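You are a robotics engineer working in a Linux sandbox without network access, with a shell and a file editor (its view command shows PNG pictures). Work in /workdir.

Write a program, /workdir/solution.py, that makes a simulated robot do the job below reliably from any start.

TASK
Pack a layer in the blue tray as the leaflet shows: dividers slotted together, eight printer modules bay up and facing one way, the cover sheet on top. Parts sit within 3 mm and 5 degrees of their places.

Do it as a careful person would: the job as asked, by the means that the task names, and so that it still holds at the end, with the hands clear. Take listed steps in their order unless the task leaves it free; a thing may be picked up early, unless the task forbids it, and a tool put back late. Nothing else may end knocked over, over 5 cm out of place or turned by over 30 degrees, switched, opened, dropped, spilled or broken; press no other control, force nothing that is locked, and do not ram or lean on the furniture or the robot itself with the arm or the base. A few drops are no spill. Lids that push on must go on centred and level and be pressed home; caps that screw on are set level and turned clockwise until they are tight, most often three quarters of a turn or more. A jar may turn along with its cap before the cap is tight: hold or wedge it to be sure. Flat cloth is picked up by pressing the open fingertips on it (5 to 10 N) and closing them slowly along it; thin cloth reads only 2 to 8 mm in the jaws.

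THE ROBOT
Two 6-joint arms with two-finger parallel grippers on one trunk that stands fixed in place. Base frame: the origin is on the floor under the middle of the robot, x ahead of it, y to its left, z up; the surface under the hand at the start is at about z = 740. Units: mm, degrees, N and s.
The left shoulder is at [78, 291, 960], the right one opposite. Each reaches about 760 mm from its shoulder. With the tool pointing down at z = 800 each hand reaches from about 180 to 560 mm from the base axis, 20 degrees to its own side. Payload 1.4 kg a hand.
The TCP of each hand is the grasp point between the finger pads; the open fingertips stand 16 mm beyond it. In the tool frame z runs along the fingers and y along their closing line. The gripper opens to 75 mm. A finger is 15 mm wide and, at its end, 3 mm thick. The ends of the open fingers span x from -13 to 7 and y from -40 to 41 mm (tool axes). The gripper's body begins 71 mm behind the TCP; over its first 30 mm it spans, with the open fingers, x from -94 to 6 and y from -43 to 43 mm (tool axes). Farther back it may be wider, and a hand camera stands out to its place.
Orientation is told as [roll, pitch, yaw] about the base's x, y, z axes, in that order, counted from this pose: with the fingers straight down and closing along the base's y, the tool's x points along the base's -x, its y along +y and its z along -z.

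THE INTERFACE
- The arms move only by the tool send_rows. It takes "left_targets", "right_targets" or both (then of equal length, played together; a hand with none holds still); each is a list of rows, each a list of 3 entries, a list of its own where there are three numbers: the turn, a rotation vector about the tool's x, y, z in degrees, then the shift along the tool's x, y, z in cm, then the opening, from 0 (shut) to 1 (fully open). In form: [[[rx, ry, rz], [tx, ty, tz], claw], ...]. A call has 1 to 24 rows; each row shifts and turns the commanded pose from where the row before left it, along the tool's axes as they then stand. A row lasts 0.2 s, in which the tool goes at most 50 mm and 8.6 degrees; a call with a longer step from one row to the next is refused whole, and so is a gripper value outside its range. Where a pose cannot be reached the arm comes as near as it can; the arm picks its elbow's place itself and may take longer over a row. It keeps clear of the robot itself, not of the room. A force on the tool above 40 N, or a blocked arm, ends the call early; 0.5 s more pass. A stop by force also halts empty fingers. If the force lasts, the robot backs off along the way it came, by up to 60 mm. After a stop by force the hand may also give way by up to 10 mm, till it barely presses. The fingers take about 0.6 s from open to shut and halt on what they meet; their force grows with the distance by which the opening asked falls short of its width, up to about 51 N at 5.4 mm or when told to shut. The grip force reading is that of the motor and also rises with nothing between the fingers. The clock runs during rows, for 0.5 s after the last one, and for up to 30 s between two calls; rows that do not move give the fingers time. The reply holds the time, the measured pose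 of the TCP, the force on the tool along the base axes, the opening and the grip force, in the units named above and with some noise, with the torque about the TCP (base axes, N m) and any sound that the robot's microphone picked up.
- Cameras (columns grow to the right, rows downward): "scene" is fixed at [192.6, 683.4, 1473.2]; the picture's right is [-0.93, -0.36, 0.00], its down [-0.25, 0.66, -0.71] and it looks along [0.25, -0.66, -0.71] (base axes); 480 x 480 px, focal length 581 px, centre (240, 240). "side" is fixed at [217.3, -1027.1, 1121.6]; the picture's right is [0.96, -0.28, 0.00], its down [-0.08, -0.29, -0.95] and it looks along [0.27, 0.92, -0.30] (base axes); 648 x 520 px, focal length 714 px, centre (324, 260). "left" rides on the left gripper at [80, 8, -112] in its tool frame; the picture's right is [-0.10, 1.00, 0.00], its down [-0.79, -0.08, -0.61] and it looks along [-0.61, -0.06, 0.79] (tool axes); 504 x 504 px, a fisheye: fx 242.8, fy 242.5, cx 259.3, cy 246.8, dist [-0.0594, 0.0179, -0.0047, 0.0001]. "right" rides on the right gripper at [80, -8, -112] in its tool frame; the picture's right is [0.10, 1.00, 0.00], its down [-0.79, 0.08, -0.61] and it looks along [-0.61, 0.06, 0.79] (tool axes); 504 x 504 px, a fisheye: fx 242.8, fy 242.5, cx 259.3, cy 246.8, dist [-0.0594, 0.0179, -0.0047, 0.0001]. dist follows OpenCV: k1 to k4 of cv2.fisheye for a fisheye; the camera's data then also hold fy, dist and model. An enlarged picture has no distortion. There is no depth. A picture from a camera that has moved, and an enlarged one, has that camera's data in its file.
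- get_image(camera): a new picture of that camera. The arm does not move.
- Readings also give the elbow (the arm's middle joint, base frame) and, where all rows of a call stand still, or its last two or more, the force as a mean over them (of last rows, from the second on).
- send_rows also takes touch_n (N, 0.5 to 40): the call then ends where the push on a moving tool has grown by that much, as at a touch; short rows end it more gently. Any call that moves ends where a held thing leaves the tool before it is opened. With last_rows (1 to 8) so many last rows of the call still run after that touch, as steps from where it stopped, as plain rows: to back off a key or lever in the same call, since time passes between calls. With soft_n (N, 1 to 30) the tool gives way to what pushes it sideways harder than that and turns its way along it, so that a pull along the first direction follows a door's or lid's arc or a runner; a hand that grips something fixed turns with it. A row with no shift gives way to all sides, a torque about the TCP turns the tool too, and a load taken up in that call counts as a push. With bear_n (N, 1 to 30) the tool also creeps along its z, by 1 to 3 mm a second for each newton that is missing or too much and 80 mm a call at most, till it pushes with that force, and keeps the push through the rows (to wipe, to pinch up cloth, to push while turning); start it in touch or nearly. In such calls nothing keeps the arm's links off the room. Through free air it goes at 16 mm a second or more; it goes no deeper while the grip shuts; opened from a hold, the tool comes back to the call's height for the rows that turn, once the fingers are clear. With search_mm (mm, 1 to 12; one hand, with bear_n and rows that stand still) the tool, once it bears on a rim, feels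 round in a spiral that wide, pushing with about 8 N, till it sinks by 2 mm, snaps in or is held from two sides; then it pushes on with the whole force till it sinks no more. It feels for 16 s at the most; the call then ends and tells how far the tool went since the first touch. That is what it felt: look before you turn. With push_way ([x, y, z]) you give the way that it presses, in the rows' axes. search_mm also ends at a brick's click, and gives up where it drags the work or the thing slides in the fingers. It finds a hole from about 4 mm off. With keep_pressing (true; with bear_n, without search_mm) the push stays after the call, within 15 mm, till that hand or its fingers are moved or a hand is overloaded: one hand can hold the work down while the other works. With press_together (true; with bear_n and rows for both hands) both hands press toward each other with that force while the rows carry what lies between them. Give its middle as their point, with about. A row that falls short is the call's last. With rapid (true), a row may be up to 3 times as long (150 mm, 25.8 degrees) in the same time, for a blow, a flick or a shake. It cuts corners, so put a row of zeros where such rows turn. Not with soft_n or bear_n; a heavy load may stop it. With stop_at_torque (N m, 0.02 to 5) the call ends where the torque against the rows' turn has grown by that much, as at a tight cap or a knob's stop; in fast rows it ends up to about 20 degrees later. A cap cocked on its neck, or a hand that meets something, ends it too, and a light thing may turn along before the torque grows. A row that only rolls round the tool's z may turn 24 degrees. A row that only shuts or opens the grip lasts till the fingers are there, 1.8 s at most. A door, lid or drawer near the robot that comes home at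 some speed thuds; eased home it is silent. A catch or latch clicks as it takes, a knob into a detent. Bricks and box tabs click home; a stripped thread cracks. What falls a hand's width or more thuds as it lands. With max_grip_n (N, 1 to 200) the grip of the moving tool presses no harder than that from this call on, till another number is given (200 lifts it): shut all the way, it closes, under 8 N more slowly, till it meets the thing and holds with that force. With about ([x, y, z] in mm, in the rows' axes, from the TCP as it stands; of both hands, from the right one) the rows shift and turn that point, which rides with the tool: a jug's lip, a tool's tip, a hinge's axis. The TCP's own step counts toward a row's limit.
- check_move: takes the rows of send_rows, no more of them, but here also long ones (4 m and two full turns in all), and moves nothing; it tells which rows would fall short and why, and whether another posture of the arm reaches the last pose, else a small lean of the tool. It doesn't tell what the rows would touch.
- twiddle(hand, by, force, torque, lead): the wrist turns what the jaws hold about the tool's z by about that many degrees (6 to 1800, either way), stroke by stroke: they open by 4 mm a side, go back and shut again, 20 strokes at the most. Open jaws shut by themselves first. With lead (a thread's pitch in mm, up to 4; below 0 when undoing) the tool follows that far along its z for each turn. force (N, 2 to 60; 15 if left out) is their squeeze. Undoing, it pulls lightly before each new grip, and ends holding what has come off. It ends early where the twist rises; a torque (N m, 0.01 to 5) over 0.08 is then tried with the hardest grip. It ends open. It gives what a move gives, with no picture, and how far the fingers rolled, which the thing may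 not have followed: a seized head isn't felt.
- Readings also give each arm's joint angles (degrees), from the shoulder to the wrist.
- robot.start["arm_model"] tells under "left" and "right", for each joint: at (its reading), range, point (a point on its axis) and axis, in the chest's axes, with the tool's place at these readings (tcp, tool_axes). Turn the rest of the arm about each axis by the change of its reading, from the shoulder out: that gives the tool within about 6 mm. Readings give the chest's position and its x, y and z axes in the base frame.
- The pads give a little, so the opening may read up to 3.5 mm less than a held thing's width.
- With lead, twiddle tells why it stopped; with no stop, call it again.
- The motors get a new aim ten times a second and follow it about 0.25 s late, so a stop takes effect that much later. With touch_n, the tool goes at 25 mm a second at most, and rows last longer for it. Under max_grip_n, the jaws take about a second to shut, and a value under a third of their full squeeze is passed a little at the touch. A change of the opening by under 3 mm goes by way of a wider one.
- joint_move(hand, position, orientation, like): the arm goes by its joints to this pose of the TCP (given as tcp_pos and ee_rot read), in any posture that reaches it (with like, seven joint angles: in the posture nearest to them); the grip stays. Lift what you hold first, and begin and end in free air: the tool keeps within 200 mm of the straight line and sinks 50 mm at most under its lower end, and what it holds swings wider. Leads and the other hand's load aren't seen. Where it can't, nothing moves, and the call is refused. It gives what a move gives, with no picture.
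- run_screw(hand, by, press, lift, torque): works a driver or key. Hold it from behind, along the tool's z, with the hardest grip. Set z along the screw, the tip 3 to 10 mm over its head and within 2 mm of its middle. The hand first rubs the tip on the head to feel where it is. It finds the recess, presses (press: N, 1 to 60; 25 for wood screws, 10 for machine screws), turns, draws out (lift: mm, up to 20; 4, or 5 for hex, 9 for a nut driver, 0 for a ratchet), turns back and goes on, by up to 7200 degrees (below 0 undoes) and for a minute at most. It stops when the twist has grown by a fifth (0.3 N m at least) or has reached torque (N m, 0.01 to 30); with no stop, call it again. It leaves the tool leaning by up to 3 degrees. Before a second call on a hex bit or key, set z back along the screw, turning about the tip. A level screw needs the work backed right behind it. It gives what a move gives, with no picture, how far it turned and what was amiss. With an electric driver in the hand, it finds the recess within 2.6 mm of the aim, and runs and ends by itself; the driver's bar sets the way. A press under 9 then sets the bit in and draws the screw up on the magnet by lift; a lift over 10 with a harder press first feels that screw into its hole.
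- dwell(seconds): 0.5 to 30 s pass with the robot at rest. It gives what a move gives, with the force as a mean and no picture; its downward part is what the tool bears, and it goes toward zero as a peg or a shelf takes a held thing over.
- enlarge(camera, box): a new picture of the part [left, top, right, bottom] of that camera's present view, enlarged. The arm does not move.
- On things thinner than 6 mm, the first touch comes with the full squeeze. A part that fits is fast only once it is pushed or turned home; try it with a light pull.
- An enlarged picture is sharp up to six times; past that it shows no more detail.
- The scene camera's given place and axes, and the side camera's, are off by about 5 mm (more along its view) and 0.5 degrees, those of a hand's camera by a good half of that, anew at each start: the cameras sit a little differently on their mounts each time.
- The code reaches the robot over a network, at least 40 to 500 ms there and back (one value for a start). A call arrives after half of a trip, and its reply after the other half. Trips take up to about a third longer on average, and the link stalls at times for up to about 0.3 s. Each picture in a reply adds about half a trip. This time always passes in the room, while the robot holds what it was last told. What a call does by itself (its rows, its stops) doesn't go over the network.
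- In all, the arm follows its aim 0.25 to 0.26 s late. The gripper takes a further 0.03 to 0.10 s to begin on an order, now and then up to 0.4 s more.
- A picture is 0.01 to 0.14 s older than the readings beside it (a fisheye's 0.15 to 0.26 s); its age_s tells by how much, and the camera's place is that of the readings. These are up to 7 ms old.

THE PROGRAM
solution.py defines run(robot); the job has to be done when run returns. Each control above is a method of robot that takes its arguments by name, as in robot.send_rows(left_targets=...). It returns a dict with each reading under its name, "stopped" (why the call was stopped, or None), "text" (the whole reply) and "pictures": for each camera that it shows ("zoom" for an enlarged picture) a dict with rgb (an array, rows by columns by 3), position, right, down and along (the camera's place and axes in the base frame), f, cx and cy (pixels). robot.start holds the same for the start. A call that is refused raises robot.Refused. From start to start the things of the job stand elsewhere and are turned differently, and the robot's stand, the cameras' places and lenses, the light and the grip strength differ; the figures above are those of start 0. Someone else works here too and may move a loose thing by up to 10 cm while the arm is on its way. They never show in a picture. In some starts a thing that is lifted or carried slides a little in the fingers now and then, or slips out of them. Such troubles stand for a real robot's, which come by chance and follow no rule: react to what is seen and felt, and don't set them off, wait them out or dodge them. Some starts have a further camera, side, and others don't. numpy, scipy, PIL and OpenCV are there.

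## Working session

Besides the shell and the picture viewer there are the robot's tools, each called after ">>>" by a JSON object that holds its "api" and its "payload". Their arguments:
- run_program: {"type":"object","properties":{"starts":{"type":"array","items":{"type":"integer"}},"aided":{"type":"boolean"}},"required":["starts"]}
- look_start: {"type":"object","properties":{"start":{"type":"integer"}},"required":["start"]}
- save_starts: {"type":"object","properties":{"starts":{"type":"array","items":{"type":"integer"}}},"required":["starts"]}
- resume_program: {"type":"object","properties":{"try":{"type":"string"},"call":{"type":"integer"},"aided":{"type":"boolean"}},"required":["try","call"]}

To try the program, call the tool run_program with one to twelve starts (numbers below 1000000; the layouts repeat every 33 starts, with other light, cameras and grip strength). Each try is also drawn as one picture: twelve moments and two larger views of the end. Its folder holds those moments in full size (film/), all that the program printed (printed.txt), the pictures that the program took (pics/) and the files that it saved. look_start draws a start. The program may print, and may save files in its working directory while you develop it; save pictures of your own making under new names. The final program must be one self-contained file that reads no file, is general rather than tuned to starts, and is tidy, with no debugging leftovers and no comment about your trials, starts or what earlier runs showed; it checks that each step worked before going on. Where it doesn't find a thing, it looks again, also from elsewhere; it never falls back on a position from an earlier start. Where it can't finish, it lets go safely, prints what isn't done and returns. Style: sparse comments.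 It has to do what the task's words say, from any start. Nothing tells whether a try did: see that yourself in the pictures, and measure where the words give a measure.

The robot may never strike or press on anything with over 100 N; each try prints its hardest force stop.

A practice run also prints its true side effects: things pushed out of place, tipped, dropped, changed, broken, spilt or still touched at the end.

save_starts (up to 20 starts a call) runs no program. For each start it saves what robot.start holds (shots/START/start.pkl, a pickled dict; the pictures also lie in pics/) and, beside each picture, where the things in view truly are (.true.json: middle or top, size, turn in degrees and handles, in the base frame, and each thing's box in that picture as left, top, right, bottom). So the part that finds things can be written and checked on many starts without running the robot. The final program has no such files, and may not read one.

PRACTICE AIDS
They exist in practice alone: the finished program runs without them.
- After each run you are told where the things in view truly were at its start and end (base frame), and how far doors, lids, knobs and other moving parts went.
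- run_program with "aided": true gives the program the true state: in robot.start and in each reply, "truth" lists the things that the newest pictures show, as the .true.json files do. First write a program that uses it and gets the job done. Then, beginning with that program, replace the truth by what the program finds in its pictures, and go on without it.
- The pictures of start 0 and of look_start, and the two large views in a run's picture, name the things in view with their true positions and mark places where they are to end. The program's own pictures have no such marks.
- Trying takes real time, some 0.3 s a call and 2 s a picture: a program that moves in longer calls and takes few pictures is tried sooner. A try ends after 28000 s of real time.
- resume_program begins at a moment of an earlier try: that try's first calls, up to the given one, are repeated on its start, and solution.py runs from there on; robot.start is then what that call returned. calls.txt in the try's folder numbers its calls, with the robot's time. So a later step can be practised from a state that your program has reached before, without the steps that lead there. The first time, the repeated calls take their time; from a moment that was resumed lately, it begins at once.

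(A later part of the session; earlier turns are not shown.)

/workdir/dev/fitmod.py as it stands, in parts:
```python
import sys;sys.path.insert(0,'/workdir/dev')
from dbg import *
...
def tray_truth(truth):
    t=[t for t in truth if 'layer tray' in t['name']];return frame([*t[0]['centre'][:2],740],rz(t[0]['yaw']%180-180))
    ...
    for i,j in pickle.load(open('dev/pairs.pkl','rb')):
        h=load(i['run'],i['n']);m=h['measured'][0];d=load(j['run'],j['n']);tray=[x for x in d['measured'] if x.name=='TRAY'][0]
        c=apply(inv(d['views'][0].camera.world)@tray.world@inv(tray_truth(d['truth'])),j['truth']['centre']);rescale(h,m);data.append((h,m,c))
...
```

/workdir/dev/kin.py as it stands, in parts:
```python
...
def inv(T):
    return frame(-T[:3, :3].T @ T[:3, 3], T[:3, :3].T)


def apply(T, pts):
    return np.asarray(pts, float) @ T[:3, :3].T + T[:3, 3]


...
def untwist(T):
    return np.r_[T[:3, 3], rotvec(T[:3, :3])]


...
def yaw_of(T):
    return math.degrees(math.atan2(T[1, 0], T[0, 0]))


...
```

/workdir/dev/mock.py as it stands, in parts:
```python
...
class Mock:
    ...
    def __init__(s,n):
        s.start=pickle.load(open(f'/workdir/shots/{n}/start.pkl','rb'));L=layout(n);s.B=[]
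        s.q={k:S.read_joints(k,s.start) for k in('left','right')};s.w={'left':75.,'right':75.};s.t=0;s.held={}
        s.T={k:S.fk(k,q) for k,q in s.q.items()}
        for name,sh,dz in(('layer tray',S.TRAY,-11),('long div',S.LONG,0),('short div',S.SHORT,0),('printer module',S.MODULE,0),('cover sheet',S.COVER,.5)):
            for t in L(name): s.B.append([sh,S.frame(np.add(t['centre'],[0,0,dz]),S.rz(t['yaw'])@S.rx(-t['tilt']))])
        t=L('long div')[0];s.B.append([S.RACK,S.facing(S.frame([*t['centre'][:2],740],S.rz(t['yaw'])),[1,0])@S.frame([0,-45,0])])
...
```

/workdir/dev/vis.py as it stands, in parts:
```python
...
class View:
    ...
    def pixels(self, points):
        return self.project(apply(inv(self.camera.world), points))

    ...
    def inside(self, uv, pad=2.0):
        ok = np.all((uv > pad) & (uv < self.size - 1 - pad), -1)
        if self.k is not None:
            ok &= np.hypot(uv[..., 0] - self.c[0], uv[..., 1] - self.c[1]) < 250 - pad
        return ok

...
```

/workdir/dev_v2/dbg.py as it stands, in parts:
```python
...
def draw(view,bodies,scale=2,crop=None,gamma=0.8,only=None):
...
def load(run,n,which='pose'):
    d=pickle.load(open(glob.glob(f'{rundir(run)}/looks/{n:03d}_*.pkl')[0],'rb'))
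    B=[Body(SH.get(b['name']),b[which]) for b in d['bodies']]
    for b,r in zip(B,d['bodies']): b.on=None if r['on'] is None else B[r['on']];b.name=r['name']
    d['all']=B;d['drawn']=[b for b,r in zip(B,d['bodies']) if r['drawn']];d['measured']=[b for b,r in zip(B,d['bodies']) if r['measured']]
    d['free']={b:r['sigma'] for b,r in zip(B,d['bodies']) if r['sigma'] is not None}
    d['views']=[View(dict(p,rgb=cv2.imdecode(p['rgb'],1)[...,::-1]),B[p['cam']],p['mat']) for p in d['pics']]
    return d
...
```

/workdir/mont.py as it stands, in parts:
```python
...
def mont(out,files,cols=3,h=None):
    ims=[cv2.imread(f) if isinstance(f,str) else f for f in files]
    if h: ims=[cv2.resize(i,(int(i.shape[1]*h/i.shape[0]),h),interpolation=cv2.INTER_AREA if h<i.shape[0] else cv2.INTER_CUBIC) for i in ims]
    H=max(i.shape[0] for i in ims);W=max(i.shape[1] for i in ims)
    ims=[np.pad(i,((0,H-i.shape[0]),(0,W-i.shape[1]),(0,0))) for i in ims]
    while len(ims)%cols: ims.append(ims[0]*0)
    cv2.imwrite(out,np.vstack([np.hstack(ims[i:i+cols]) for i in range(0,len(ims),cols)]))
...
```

```bash
cd /workdir; grep -v '^      [A-Z]' runs/019_start120/log.txt | grep -v 'look ' | grep -v nudge | grep -v candidate | awk '/STEP divider 1/{f=1} f' | head -120 | cut -c1-190
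```

```text
[100 168] STEP divider 1
[108 184] gripped 1.8 0 [ 0.25  0.15  0.01 -0.07  0.21 -0.1 ]
[112 191] vantage left 460 38 138
[117 195]    ends over [ 4.25  1.28 17.33  4.23 -1.74 18.55] [0.72 0.99 0.97] [0.78 0.94 0.99]
[117 195]    steer 1.1 [ 0.31 -0.48] [  3.66 -14.1   -8.97  -0.4   -5.32   2.65]
[121 201]    ends steer [ 1.69 -1.27  2.85  1.53 -1.14 13.06] [0.83 0.99 0.98] [0.77 0.91 0.99]
[121 201]    steer 1.1 [ 0.32 -0.52] [ 0.81 -0.3   0.09 -0.06 -0.43 -0.14]
[124 206]    ends dip [-1.32  0.22  0.88 -1.34 -0.15  4.57] [0.84 0.99 0.98] [0.76 0.94 0.99]
[127 209]    ends over [-1.18  0.18  6.8  -1.19 -0.17 10.1 ] [0.85 0.99 0.99] [0.89 0.96 0.99]
[127 209]    steer 2.0 [ 0.32 -0.51] [ 7.12 -5.21 -2.31 -0.25 -4.2   0.24]
[130 212]    ends steer [ 4.81 -1.37  3.63  4.61 -1.43 15.22] [0.85 0.99 0.99] [0.94 0.96 0.99]
[130 212]    steer 2.0 [ 0.32 -0.51] [-1.67 -0.71 -0.39 -0.18  0.32 -0.03]
[133 215]    ends steer [ 3.31 -1.93  3.65  3.1  -2.99 15.3 ] [0.82 0.99 0.99] [0.89 0.95 0.99]
[133 215]    steer 2.0 [ 0.32 -0.52] [ 0.21  0.06 -0.41 -0.2   0.36  0.88]
[136 219]    ends dip [-0.31 -0.36  1.18 -0.34 -1.44  6.05] [0.8  0.99 0.98] [0.89 0.96 0.99]
[139 222]    ends over [-0.21 -0.17  6.78 -0.24 -1.03 10.51] [0.86 0.99 0.98] [0.9  0.96 0.99]
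[139 222]    steer 2.9 [ 0.32 -0.51] [ 7.02 -4.7  -2.3  -0.44 -3.96  0.66]
[143 227]    ends steer [ 5.6  -1.01  3.76  5.38 -1.12 15.58] [0.84 0.99 0.99] [0.91 0.98 0.99]
[143 227]    steer 2.9 [ 0.32 -0.51] [-1.49 -1.35 -0.47 -0.6   0.45 -0.17]
[146 230]    ends steer [ 3.38 -2.19  3.68  3.16 -2.75 15.54] [0.79 0.99 0.99] [0.89 0.98 0.99]
[146 230]    steer 2.9 [ 0.32 -0.52] [ 1.25  0.37 -0.44 -0.61  0.48  0.23]
[149 235]    ends dip [-0.45 -1.56  1.39 -0.47 -2.29  5.02] [0.87 0.99 0.99] [0.9  0.96 0.99]
[152 238]    ends over [-1.48 -0.26  6.04 -1.49 -1.01  8.18] [0.81 0.99 0.99] [0.9  0.97 0.99]
[152 238]    steer 3.8 [ 0.32 -0.52] [ 9.35 -4.01 -1.78 -0.95 -4.82  0.43]
[156 243]    ends steer [ 6.58 -1.91  2.5   6.4  -2.08 13.2 ] [0.82 0.99 0.98] [0.92 0.96 0.99]
[156 243]    steer 3.8 [ 0.32 -0.52] [-2.06  0.89  0.29 -0.84 -0.16 -0.21]
[159 246]    ends steer [ 5.61 -1.86  3.2   5.48 -3.43 12.29] [0.83 0.99 0.99] [0.94 0.96 0.99]
[159 246]    steer 3.8 [ 0.32 -0.52] [-0.58  0.28 -0.15 -0.74 -1.03  1.13]
[162 250]    ends dip [ 3.35 -1.73  1.49  3.35 -2.49  2.45] [0.88 0.99 0.98] [0.9  0.97 0.99]
[165 254]    ends over [ 2.79 -0.73  6.59  2.79 -1.19  6.41] [0.86 0.99 0.98] [0.91 0.98 0.99]
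[165 254]    steer 3.1 [ 0.32 -0.51] [ 3.47 -3.81 -2.22 -0.97 -6.09  0.21]
[172 264]    ends steer [ 3.79 -1.6   2.1   3.56 -2.67 14.33] [0.83 0.99 0.98] [0.9  0.98 0.99]
[172 264]    steer 3.1 [ 0.31 -0.52] [ 0.38  0.73  0.52 -1.45  0.69  0.3 ]
[179 273]    ends steer [ 3.77 -1.    2.02  3.51 -3.45 14.93] [0.79 0.99 0.97] [0.9  0.97 0.99]
[179 273]    steer 3.1 [ 0.31 -0.52] [ 0.35 -0.06  0.58 -1.49  1.08  1.52]
[186 283]    ends steer [ 5.16 -1.32  3.23  4.99 -0.54 13.71] [0.84 0.99 0.98] [0.95 0.98 0.99]
[186 283]    steer 3.1 [ 0.31 -0.52] [-0.91 -0.52 -0.16 -1.34 -0.29 -1.27]
[193 292]    ends steer [ 5.17 -1.76  2.82  4.95 -1.78 14.78] [0.8  0.98 0.98] [0.94 0.98 0.99]
[193 292]    steer 3.1 [ 0.31 -0.52] [-1.07  0.37  0.07 -1.46  0.52 -0.65]
[200 302]    ends steer [ 4.24 -2.44  3.51  4.06 -3.33 14.2 ] [0.83 0.99 0.98] [0.9  0.97 0.99]
[203 306]    ends dip [ 3.19 -2.03  1.6   3.16 -2.26  5.65] [0.81 0.99 0.98] [0.9  0.98 0.99]
[206 310]    ends over [ 4.24 -3.21  5.13  4.21 -2.97  9.49] [0.8  0.99 0.99] [0.9  0.98 0.99]
[206 310]    steer 2.4 [ 0.31 -0.51] [ 0.18  0.63 -1.44 -1.43 -3.63 -0.65]
[209 312]    ends steer [ 3.81 -2.03  3.28  3.62 -2.58 14.35] [0.83 0.99 0.98] [0.89 0.98 0.99]
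[209 312]    steer 2.4 [ 0.31 -0.52] [-0.08  0.44 -0.19 -0.69  0.05  0.2 ]
[212 317]    ends dip [ 0.53 -1.32  1.63  0.52 -1.92  4.73] [0.83 0.99 0.98] [0.9  0.97 0.99]
[215 322]    ends dip [-2.11 -1.17  1.83 -2.18 -2.41 -4.93] [0.87 0.99 0.99] [0.91 0.98 0.99]
[218 325]    ends over [-0.78 -2.61 12.78 -0.83 -3.65  7.58] [0.85 0.99 0.98] [0.91 0.97 0.99]
[218 325]    steer 3.3 [ 0.3 -0.5] [10.71 -5.49 -6.   -0.78 -8.83  0.86]
[221 328]    ends steer [ 5.17  0.01  1.71  4.99 -0.27 12.59] [0.78 0.99 0.98] [0.89 0.97 0.99]
[221 328]    steer 3.3 [ 0.32 -0.52] [-1.26 -1.23  0.82 -0.42 -0.07  0.06]
[224 333]    ends dip [ 3.55 -0.23  1.55  3.51 -1.29  6.5 ] [0.86 0.99 0.98] [0.9  0.97 0.99]
[227 336]    ends over [ 4.17 -1.13  5.69  4.13 -2.16 10.47] [0.79 0.99 0.99] [0.92 0.96 0.99]
[227 336]    steer 2.6 [ 0.32 -0.51] [ 0.72 -2.58 -1.69 -0.37 -3.39  0.83]
[230 339]    ends steer [ 3.03 -1.39  2.28  2.75 -4.28 15.24] [0.83 0.99 0.98] [0.89 0.96 0.99]
[230 339]    steer 2.6 [ 0.31 -0.52] [ 0.74  0.29  0.43 -0.73  1.09  2.28]
[235 345]    ends steer [ 5.13 -2.21  3.59  4.98 -1.8  13.4 ] [0.82 0.99 0.99] [0.97 0.99 0.99]
[235 345]    steer 2.6 [ 0.31 -0.51] [-1.35  0.5  -0.39 -0.5  -0.65 -0.58]
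[239 350]    ends steer [ 4.6  -1.9   3.45  4.43 -3.46 13.71] [0.85 0.99 0.99] [0.95 0.98 0.99]
[239 350]    steer 2.6 [ 0.31 -0.52] [-0.77  0.15 -0.3  -0.56 -0.39  1.17]
[242 354]    ends dip [ 3.45 -1.38  1.58  3.4  -3.24  6.96] [0.82 0.99 0.98] [0.9  0.96 0.99]
[243 358] TROUBLE place_divider (0,) a divider does not go in
[246 361] vantage left 460 38 138
[251 363]    ends over [-0.76  0.2  16.92 -0.76 -0.32 17.13] [0.83 0.99 0.97] [0.92 0.97 0.99]
[251 363]    steer 1.1 [ 0.3  -0.48] [  9.52 -11.93  -8.64  -0.02  -5.88   0.47]
[258 374]    ends steer [ 3.73 -2.13  2.32  3.56 -2.98 12.85] [0.76 0.99 0.98] [0.9  0.95 0.99]
[258 374]    steer 1.1 [ 0.32 -0.52] [-1.98  1.31  0.43  0.15 -0.26  0.84]
[265 383]    ends steer [ 1.85 -1.06  2.04  1.67 -0.61 12.92] [0.81 0.99 0.98] [0.92 0.96 0.99]
[265 383]    steer 1.1 [ 0.31 -0.52] [ 0.25  0.    0.6  -0.11 -0.07 -0.46]
[268 388]    ends dip [-1.64 -0.34  1.41 -1.65 -1.34  3.4 ] [0.84 0.99 0.97] [0.9  0.96 0.99]
[271 391]    ends over [-1.28 -1.37  4.84 -1.29 -1.91  7.26] [0.79 0.99 0.98] [0.92 0.96 0.99]
[271 391]    steer 2.0 [ 0.32 -0.52] [ 6.37 -1.53 -1.08 -0.1  -4.68  0.47]
[276 397]    ends steer [ 2.17 -1.01  2.25  1.97 -2.53 13.54] [0.85 0.99 0.98] [0.9  0.97 0.99]
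[276 397]    steer 2.0 [ 0.31 -0.52] [ 1.06 -0.21  0.47 -0.48  0.17  1.17]
[279 402]    ends dip [ 0.57 -1.05  1.42  0.48 -4.91  7.74] [0.87 0.99 0.98] [0.9  0.97 0.99]
[282 407]    ends dip [-1.75 -1.03  1.47 -1.8  -6.76  0.46] [0.85 0.99 0.99] [0.91 0.96 0.99]
[285 410]    ends over [-0.74 -2.57  8.96 -0.8  -8.42 10.06] [0.83 0.99 0.99] [0.9  0.95 0.99]
[285 410]    steer 2.9 [ 0.3  -0.51] [ 8.4  -2.67 -3.65 -0.25 -5.38  5.26]
[288 413]    ends steer [ 4.23 -1.19  2.55  3.97 -3.32 15.46] [0.82 0.99 0.98] [0.96 0.95 0.99]
[288 413]    steer 2.9 [ 0.31 -0.52] [-0.3  -0.2   0.27 -0.75  1.06  1.59]
[292 417]    ends steer [ 3.53 -2.03  4.01  3.39 -3.32 13.49] [0.87 0.99 0.99] [0.89 0.96 0.99]
[292 417]    steer 2.9 [ 0.31 -0.51] [ 1.14 -0.11 -0.65 -0.73 -0.82  0.88]
[295 422]    ends dip [ 0.71 -0.53  1.51  0.68 -3.29  4.62] [0.78 0.99 0.99] [0.9  0.96 0.99]
[298 427]    ends dip [-1.05  0.17  1.68 -1.14 -3.16 -5.2 ] [0.79 0.99 0.97] [0.91 0.96 0.99]
[301 430]    ends over [ 0.   -1.98 13.61 -0.04 -4.65  9.17] [0.84 0.99 0.99] [0.92 0.96 0.99]
[301 430]    steer 3.8 [ 0.3  -0.49] [10.62 -6.84 -6.52 -0.52 -8.41  2.36]
[306 437]    ends steer [ 3.86 -1.57  2.75  3.7  -4.23 12.7 ] [0.76 0.99 0.98] [0.94 0.95 0.99]
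[306 437]    steer 3.8 [ 0.3  -0.52] [ 1.35  0.2   0.12 -1.08 -0.54  1.96]
[313 446]    ends steer [ 6.89 -1.66  3.61  6.75 -1.05 13.13] [0.79 0.99 0.98] [0.92 0.96 0.99]
[313 446]    steer 3.8 [ 0.31 -0.51] [-2.09 -0.31 -0.4  -1.06 -0.81 -0.99]
[320 456]    ends steer [ 5.55 -2.11  3.28  5.36 -3.03 14.08] [0.78 0.99 0.99] [0.93 0.98 0.99]
[320 456]    steer 3.8 [ 0.31 -0.52] [-0.52  0.52 -0.22 -1.16 -0.1   0.34]
[323 460]    ends dip [ 4.02  0.04  1.55  3.96 -1.92  7.44] [0.77 0.99 0.99] [0.95 0.96 0.99]
[326 463]    ends over [ 4.95 -1.54  6.25  4.86 -3.16 13.66] [0.84 0.99 0.98] [0.95 0.96 0.99]
[326 463]    steer 3.1 [ 0.3  -0.51] [ 0.48 -2.6  -2.07 -1.22 -1.94  1.02]
[333 473]    ends steer [ 3.67 -0.97  3.35  3.45 -3.88 14.99] [0.81 0.99 0.99] [0.91 0.98 0.99]
[333 473]    steer 3.1 [ 0.3  -0.52] [ 0.93 -1.19 -0.26 -1.58  0.4   1.93]
[340 482]    ends steer [ 4.19 -2.09  3.85  4.02 -2.51 14.47] [0.81 0.99 0.98] [0.97 0.97 0.99]
[340 482]    steer 3.1 [ 0.3  -0.52] [ 0.49  0.01 -0.58 -1.45 -0.19 -0.24]
[347 492]    ends steer [ 4.72 -2.31  3.85  4.53 -3.64 14.75] [0.82 0.99 0.98] [0.95 0.97 0.99]
[347 492]    steer 3.1 [ 0.3  -0.52] [-0.18  0.29 -0.6  -1.43 -0.03  0.59]
[354 502]    ends steer [ 4.71 -3.17  4.86  4.54 -4.39 15.07] [0.8  0.99 0.98] [0.95 0.97 0.99]
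[354 502]    steer 3.1 [ 0.3  -0.51] [ 0.23  0.69 -1.26 -1.4  -0.41  0.52]
[361 511]    ends steer [ 4.13 -1.94  3.23  3.96 -2.39 13.75] [0.81 0.99 0.98] [0.95 0.98 0.99]
[364 516]    ends dip [ 3.08 -1.3   1.56  3.02 -1.97  7.73] [0.83 0.99 0.98] [0.91 0.98 0.99]
[367 519]    ends over [ 4.23 -2.76  7.7   4.13 -3.14 15.44] [0.78 0.99 0.98] [0.91 0.96 0.99]
[367 519]    steer 2.4 [ 0.29 -0.51] [ 1.03 -2.11 -3.02 -1.48 -1.77 -0.21]
[374 529]    ends steer [ 3.37 -1.5   3.24  3.16 -2.11 14.87] [0.82 0.99 0.99] [0.91 0.98 0.99]
[374 529]    steer 2.4 [ 0.3  -0.52] [ 0.4  -0.38 -0.21 -1.86  0.35 -0.28]
[381 538]    ends steer [ 3.46 -1.87  3.14  3.24 -2.51 15.06] [0.84 0.99 0.97] [0.91 0.97 0.99]
[381 538]    steer 2.4 [ 0.3  -0.52] [ 0.26  0.2  -0.16 -1.89  0.52 -0.28]
[388 548]    ends steer [ 3.47 -1.92  3.16  3.25 -3.18 14.98] [0.77 0.99 0.98] [0.92 0.97 0.99]
[388 548]    steer 2.4 [ 0.3  -0.52] [ 0.25  0.25 -0.18 -1.8   0.48  0.33]
[395 557]    ends steer [ 4.17 -2.56  3.99  4.02 -2.58 14.09] [0.71 0.99 0.98] [0.95 0.97 0.99]
[395 557]    steer 2.4 [ 0.3  -0.52] [-0.28  0.5  -0.71 -1.71 -0.49 -0.7 ]
[402 567]    ends steer [ 4.89 -2.16  4.02  4.7  -3.23 14.87] [0.79 0.99 0.98] [0.97 0.98 0.99]
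[405 572]    ends dip [ 3.18 -0.73  1.74  3.15 -2.67  5.99] [0.8  0.99 0.99] [0.91 0.98 0.99]
[408 575]    ends over [ 4.64 -2.89  6.22  4.58 -4.36 12.29] [0.78 0.99 0.98] [0.95 0.98 0.99]
[408 575]    steer 1.7 [ 0.3  -0.51] [-0.87 -0.84 -2.15 -1.72 -2.66  0.76]
[415 584]    ends steer [ 2.   -1.94  3.3   1.81 -2.61 14.23] [0.8  0.99 0.99] [0.92 0.96 0.99]
```

```bash
cd /workdir; for s in 99 101 107 120 112 102; do echo == $s; grep -E 'TROUBLE|SOUND|STOPPED|FAR' runs/019_start$s/log.txt | sed -E 's/^\[[0-9]+ [0-9]+\] //' | cut -c1-110 | sed -E 's/\([0-9]+,\)//' | sort | uniq -c | sort -rn | head -14; done; ls runs/019_start101 runs/019_start101/film
```

```text
== 99
     15 TROUBLE fill_cell  a module was not where it had been
     14 TROUBLE fill_cell  a cell is out of reach
      5 TROUBLE fill_cell  a module does not go into its cell
      4 TROUBLE fill_cell  a module was lost from sight
      4 TROUBLE check_cells () a cell is out of reach
      2 TROUBLE fill_cell  a module needs another grip
      1 TROUBLE check_cells () a module was not where it had been
== 101
     13 TROUBLE fill_cell  a module was lost from sight
     10 TROUBLE fill_cell  a module was not where it had been
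     10 TROUBLE fill_cell  a module does not go into its cell
      3 TROUBLE place_cover () the cover or the tray was lost from sight
      2 TROUBLE withdraw () the right arm fell short
      2 TROUBLE place_cover () the tray was lost from sight
      2 TROUBLE fill_cell  the right arm fell short
      2 TROUBLE fill_cell  the left arm fell short
      2 TROUBLE fill_cell  a module does not sit in the fingers as it should
      2 TROUBLE check_cells () the left arm fell short
      2 TROUBLE check_cells () a module does not go into its cell
      1 TROUBLE fill_cell  the left arm was stopped: stopped in row 7 (left hand): the held thing left the tool; t
      1 TROUBLE check_cells () the left arm was stopped: stopped in row 13 (left hand): the force on the tool passed i
      1 STOPPED clock: 3625.2
== 107
     25 TROUBLE fill_cell  a module was lost from sight
      8 TROUBLE fill_cell  a cell is out of reach
      5 TROUBLE check_cells () a cell is out of reach
      4 TROUBLE fill_cell  a module was not where it had been
      2 TROUBLE fill_cell  a module does not go into its cell
      1 TROUBLE fill_cell  a module does not sit in the fingers as it should
== 120
     12 TROUBLE fill_cell  a cell is out of reach
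     10 TROUBLE fill_cell  a module was missed
      5 TROUBLE place_divider  a divider does not go in
      5 TROUBLE fill_cell  a module was not where it had been
      5 TROUBLE fill_cell  a module does not sit in its place
      3 TROUBLE fill_cell  a module was lost from sight
      3 TROUBLE fill_cell  a module does not go into its cell
      2 TROUBLE check_cells () a module does not sit in its place
      1 TROUBLE place_divider  the rack does not stay in view
      1 TROUBLE fill_cell  the right arm was stopped: stopped in row 1 (right hand): the held thing left the tool;
      1 TROUBLE fill_cell  the left arm fell short
      1 TROUBLE check_cells () a module was not where it had been
      1 TROUBLE check_cells () a module does not sit in the fingers as it should
      1 TROUBLE check_cells () a cell is out of reach
== 112
     12 TROUBLE fill_cell  a module was lost from sight
     11 TROUBLE fill_cell  a module was not where it had been
      9 TROUBLE fill_cell  a module does not go into its cell
      5 TROUBLE check_cells () a cell is out of reach
      3 TROUBLE fill_cell  no module can be brought to its cell
      2 TROUBLE fill_cell  a place is out of the right arm's reach
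      2 TROUBLE fill_cell  a cell is out of reach
      1 TROUBLE fill_cell  a module needs another grip
== 102
     14 TROUBLE fill_cell  a module was not where it had been
     12 TROUBLE fill_cell  a module does not go into its cell
     11 TROUBLE fill_cell  a cell is out of reach
      3 TROUBLE check_cells () no module can be brought to its cell
      1 TROUBLE place_divider  the right arm fell short
      1 TROUBLE fill_cell  the right arm fell short
      1 TROUBLE fill_cell  a place is out of the right arm's reach
      1 TROUBLE fill_cell  a module was lost from sight
      1 TROUBLE check_cells () the right arm fell short
      1 TROUBLE check_cells () a module was not where it had been
      1 FAR [ 0.29  2.21 -5.81  3.73  0.12 -0.33] clock: 2356.1
      1 FAR [ 0.1   1.51 -4.79  2.28  0.11  0.16] clock: 3421.3
      1 FAR [ 0.06  2.1  -4.7   2.72 -0.23 -0.11] clock: 180.6
runs/019_start101:
calls.txt
film
film.png
log.txt
looks
moves.pkl
pics
printed.txt
solution.py
states

runs/019_start101/film:
00_0s.png
01_89s.png
02_190s.png
03_384s.png
04_733s.png
05_1003s.png
06_1371s.png
07_1880s.png
08_2565s.png
09_3000s.png
10_3505s.png
11_3997s.png
```

```bash
cd /workdir; grep -E 'look [0-9]+ (dip|steer|over)' runs/019_start120/log.txt | head -12; grep -A5 -E 'look [0-9]+ dip' runs/019_start120/log.txt | head -30 | cut -c1-200; grep -E 'fingers|calibrated' -A1 runs/019_start120/log.txt | cut -c1-250
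```

```text
[117 195] look 135 over 
[121 201] look 136 steer 
[124 206] look 137 dip 
[127 209] look 138 over 
[130 212] look 139 steer 
[133 215] look 140 steer 
[136 219] look 141 dip 
[139 222] look 142 over 
[143 227] look 143 steer 
[146 230] look 144 steer 
[149 235] look 145 dip 
[152 238] look 146 over 
[124 206] look 137 dip 
      TRAY [0.84 0.99 0.98]/363 moved [-0.55  0.12 -0.   -0.    0.    0.  ] sd [1.32 1.35 0.   0.   0.   0.28] 
      PALM [0. 0. 0.]/0 moved [ 0.14  0.04 -0.65  0.25  0.13 -0.02] sd [1.31 1.32 0.22 0.3  0.14 0.28] 
      PALM [0. 0. 0.]/0 moved [-0.11  0.68 -0.75  0.05  0.08 -0.03] sd [1.48 1.95 1.08 0.16 0.19 0.26] 
      LONG [0.76 0.94 0.99]/495 moved [-0.   -0.05 -0.08  0.35  0.12 -0.05] sd [0.34 0.15 0.36 0.27 0.17 0.08]
[124 206]    ends dip [-1.32  0.22  0.88 -1.34 -0.15  4.57] [0.84 0.99 0.98] [0.76 0.94 0.99]
--
[136 219] look 141 dip 
      TRAY [0.8  0.99 0.98]/364 moved [-0.51 -0.39 -0.   -0.    0.    0.05] sd [1.32 1.35 0.   0.   0.   0.28] 
      PALM [0. 0. 0.]/0 moved [ 0.08 -0.13 -0.83  0.19  0.08  0.  ] sd [1.31 1.32 0.22 0.3  0.14 0.28] 
      PALM [0. 0. 0.]/0 moved [-0.09 -0.26 -1.07 -0.01  0.12 -0.1 ] sd [1.48 1.96 1.08 0.16 0.19 0.26] 
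      LONG [0.89 0.96 0.99]/494 moved [-0.13  0.06 -0.12  0.26  0.14 -0.01] sd [0.35 0.16 0.36 0.27 0.17 0.08]
[136 219]    ends dip [-0.31 -0.36  1.18 -0.34 -1.44  6.05] [0.8  0.99 0.98] [0.89 0.96 0.99]
--
[149 235] look 145 dip 
      TRAY [0.87 0.99 0.99]/362 moved [-0.33  0.02 -0.   -0.    0.   -0.02] sd [1.32 1.35 0.   0.   0.   0.28] 
      PALM [0. 0. 0.]/0 moved [ 0.05  0.   -0.57  0.1   0.21 -0.  ] sd [1.31 1.32 0.23 0.3  0.14 0.28] 
      PALM [0. 0. 0.]/0 moved [-0.22 -0.05 -0.6  -0.04  0.07 -0.05] sd [1.47 1.96 1.07 0.16 0.19 0.26] 
      LONG [0.9  0.96 0.99]/492 moved [-0.18 -0.   -0.26  0.04  0.15 -0.01] sd [0.33 0.16 0.35 0.26 0.17 0.08]
[149 235]    ends dip [-0.45 -1.56  1.39 -0.47 -2.29  5.02] [0.87 0.99 0.99] [0.9  0.96 0.99]
--
[162 250] look 149 dip 
      TRAY [0.88 0.99 0.98]/358 moved [ 0.78  0.46 -0.   -0.    0.   -0.28] sd [1.32 1.35 0.   0.   0.   0.28] 
      PALM [0. 0. 0.]/0 moved [-0.22  0.19 -0.43  0.05  0.07 -0.05] sd [1.31 1.32 0.23 0.29 0.14 0.28] 
      PALM [0. 0. 0.]/0 moved [-0.89  0.88  0.24  0.14  0.02  0.23] sd [1.45 1.94 1.05 0.16 0.18 0.26] 
      LONG [0.9  0.97 0.99]/500 moved [-0.3  -0.03 -0.38  0.07  0.2  -0.05] sd [0.33 0.15 0.34 0.27 0.16 0.08]
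[162 250]    ends dip [ 3.35 -1.73  1.49  3.35 -2.49  2.45] [0.88 0.99 0.98] [0.9  0.97 0.99]
--
[203 306] look 156 dip 
      TRAY [0.81 0.99 0.98]/356 moved [ 0.52  0.73 -0.   -0.    0.   -0.13] sd [1.32 1.35 0.   0.   0.   0.28] 
[6 8] fingers right [-0.57  2.24  5.8  -0.08  0.08 -0.23] [array([0.92, 0.95, 0.75]), array([0.94, 0.97, 0.8 ])]
[8 11] look 1 tray 
--
[22 47] calibrated right [0.51 0.9  1.65 1.68 1.38 0.68 0.96] 
 [ 0.38  0.04 -0.25  1.7  -2.81 -0.35  0.    0.02  0.06  0.44 -0.34  0.    0.07  0.   -0.    0.04  0.09  0.05  0.9   0.36 -0.9  -0.08 -0.22 -0.04] [412.5  -80.68 740.  ] -93.75
[26 56] fingers left [-1.34 -0.99  1.92  0.04 -0.02 -0.2 ] [array([0.94, 0.97, 0.81]), array([0.92, 0.98, 0.76])]
[28 60] look 9 tray 
--
[40 91] calibrated left [0.47 1.07 1.78 1.88 1.42 0.65 1.05 1.54 0.88 1.1  1.09 1.41 0.81 0.62] 
 [ 0.2   0.62 -0.56  3.54  2.83  2.36  0.    0.01  0.05  0.29 -0.08  0.    0.11  0.   -0.    0.03  0.1   0.03  1.35  0.19 -0.41 -0.02 -0.29 -0.12] [407.32 -71.98 740.  ] -92.79
--
[4409 6294] TROUBLE check_cells () a module does not sit in the fingers as it should
[4410 6296] vantage right 230 70 -157.92
```

```bash
cd /workdir; python dev/dbg.py 19_120 141 149 h=900 cols=2 every=1
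```

```text
(no output)
```

View /workdir/m.png

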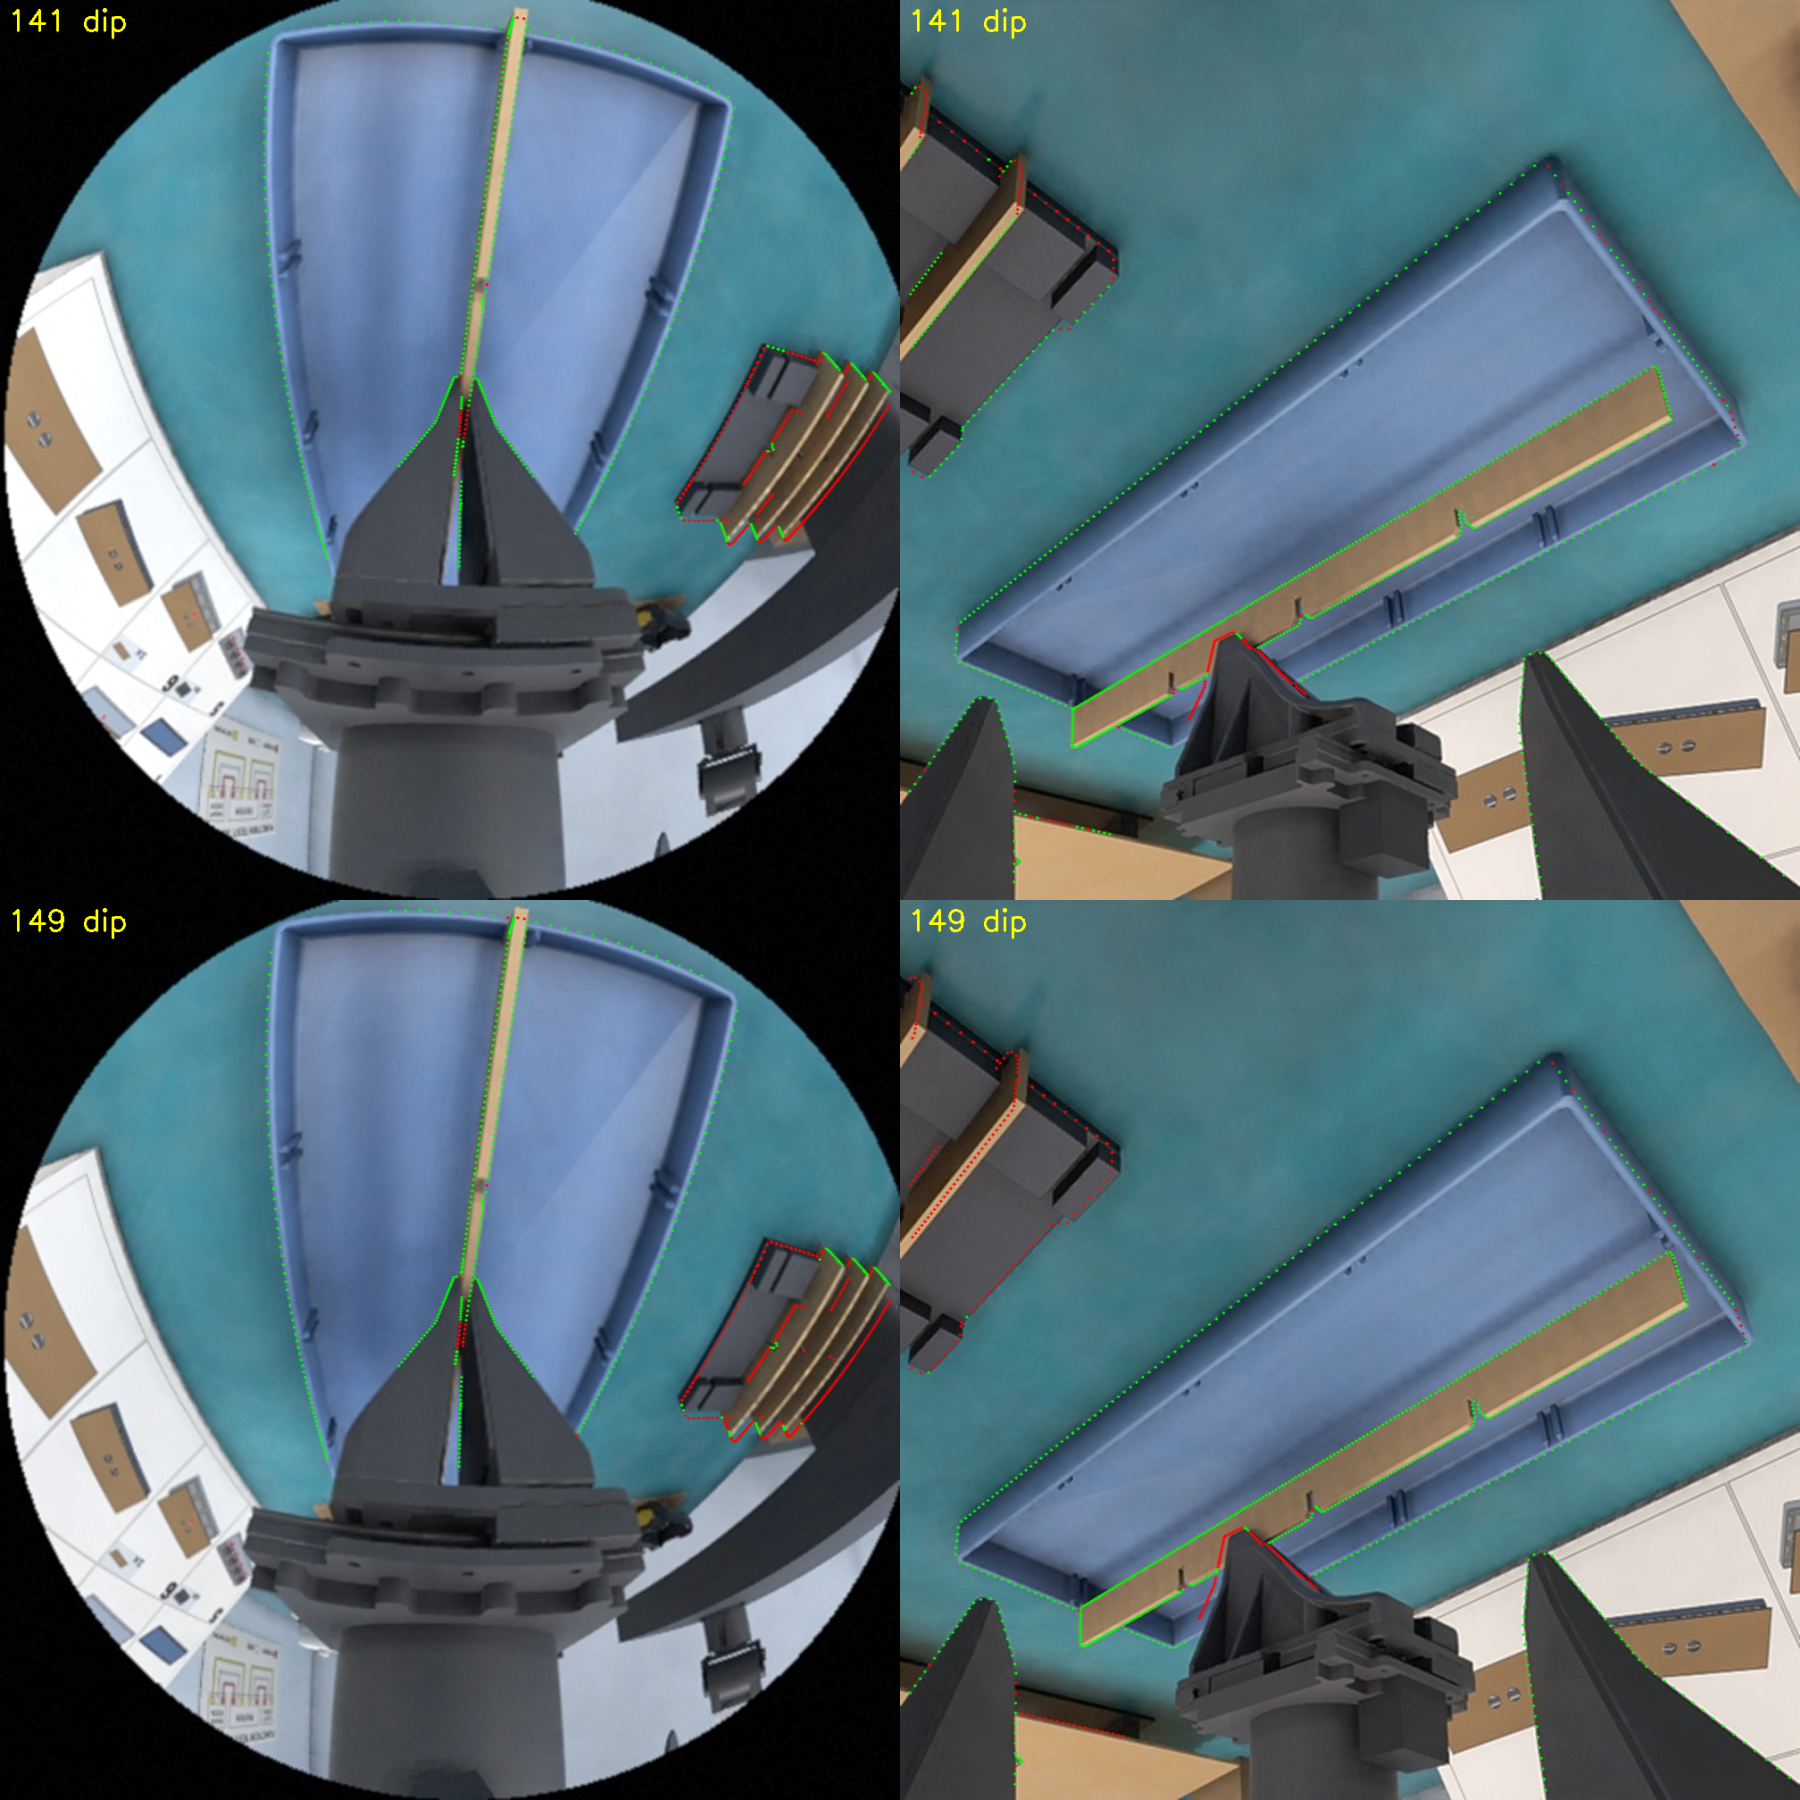

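```bash
cd /workdir; cat > dev/t.py <<'E'
import sys;sys.path.insert(0,'/workdir/dev')
from dbg import *
from shapes import *
from fitmod import tray_truth
ims=[]
for n in (137,141,149):
    d=load('19_120',n);tray=[x for x in d['measured'] if x.name=='TRAY'][0];s=[x for x in d['measured'] if x.name=='LONG'][0]
    T=tray_truth(d['truth']);t=[t for t in d['truth'] if 'long div' in t['name']][0]
    print(n,'true',apply(inv(T),t['centre']),t['yaw']-yaw_of(T),t['tilt'],'fit',untwist(inv(tray.world)@s.world))
    for v in d['views']:
        for e in (-162,162):
            uv=v.pixels(apply(s.world,[e,0,-11]))
            if v.inside(uv): ims.append(draw(v,d['drawn'],8,[uv[0]-35,uv[1]-35,uv[0]+35,uv[1]+35],only=d['measured']));cv2.putText(ims[-1],str(e),(8,34),0,1.1,(0,255,255),2)
mont('m.png',ims,3,520)
E
python dev/t.py
```

```text
137 true [ 4.99  0.26 35.  ] 0.0 1 fit [  1.46   0.14  36.23   1.02   1.42 179.93]
141 true [ 3.89  2.21 36.  ] 0.0 1 fit [  0.49   1.16  37.11   1.35   2.1  179.8 ]
149 true [-0.16  3.   34.  ] 0.0 2 fit [ -3.31   2.55  35.46   0.27   3.62 179.83]
```

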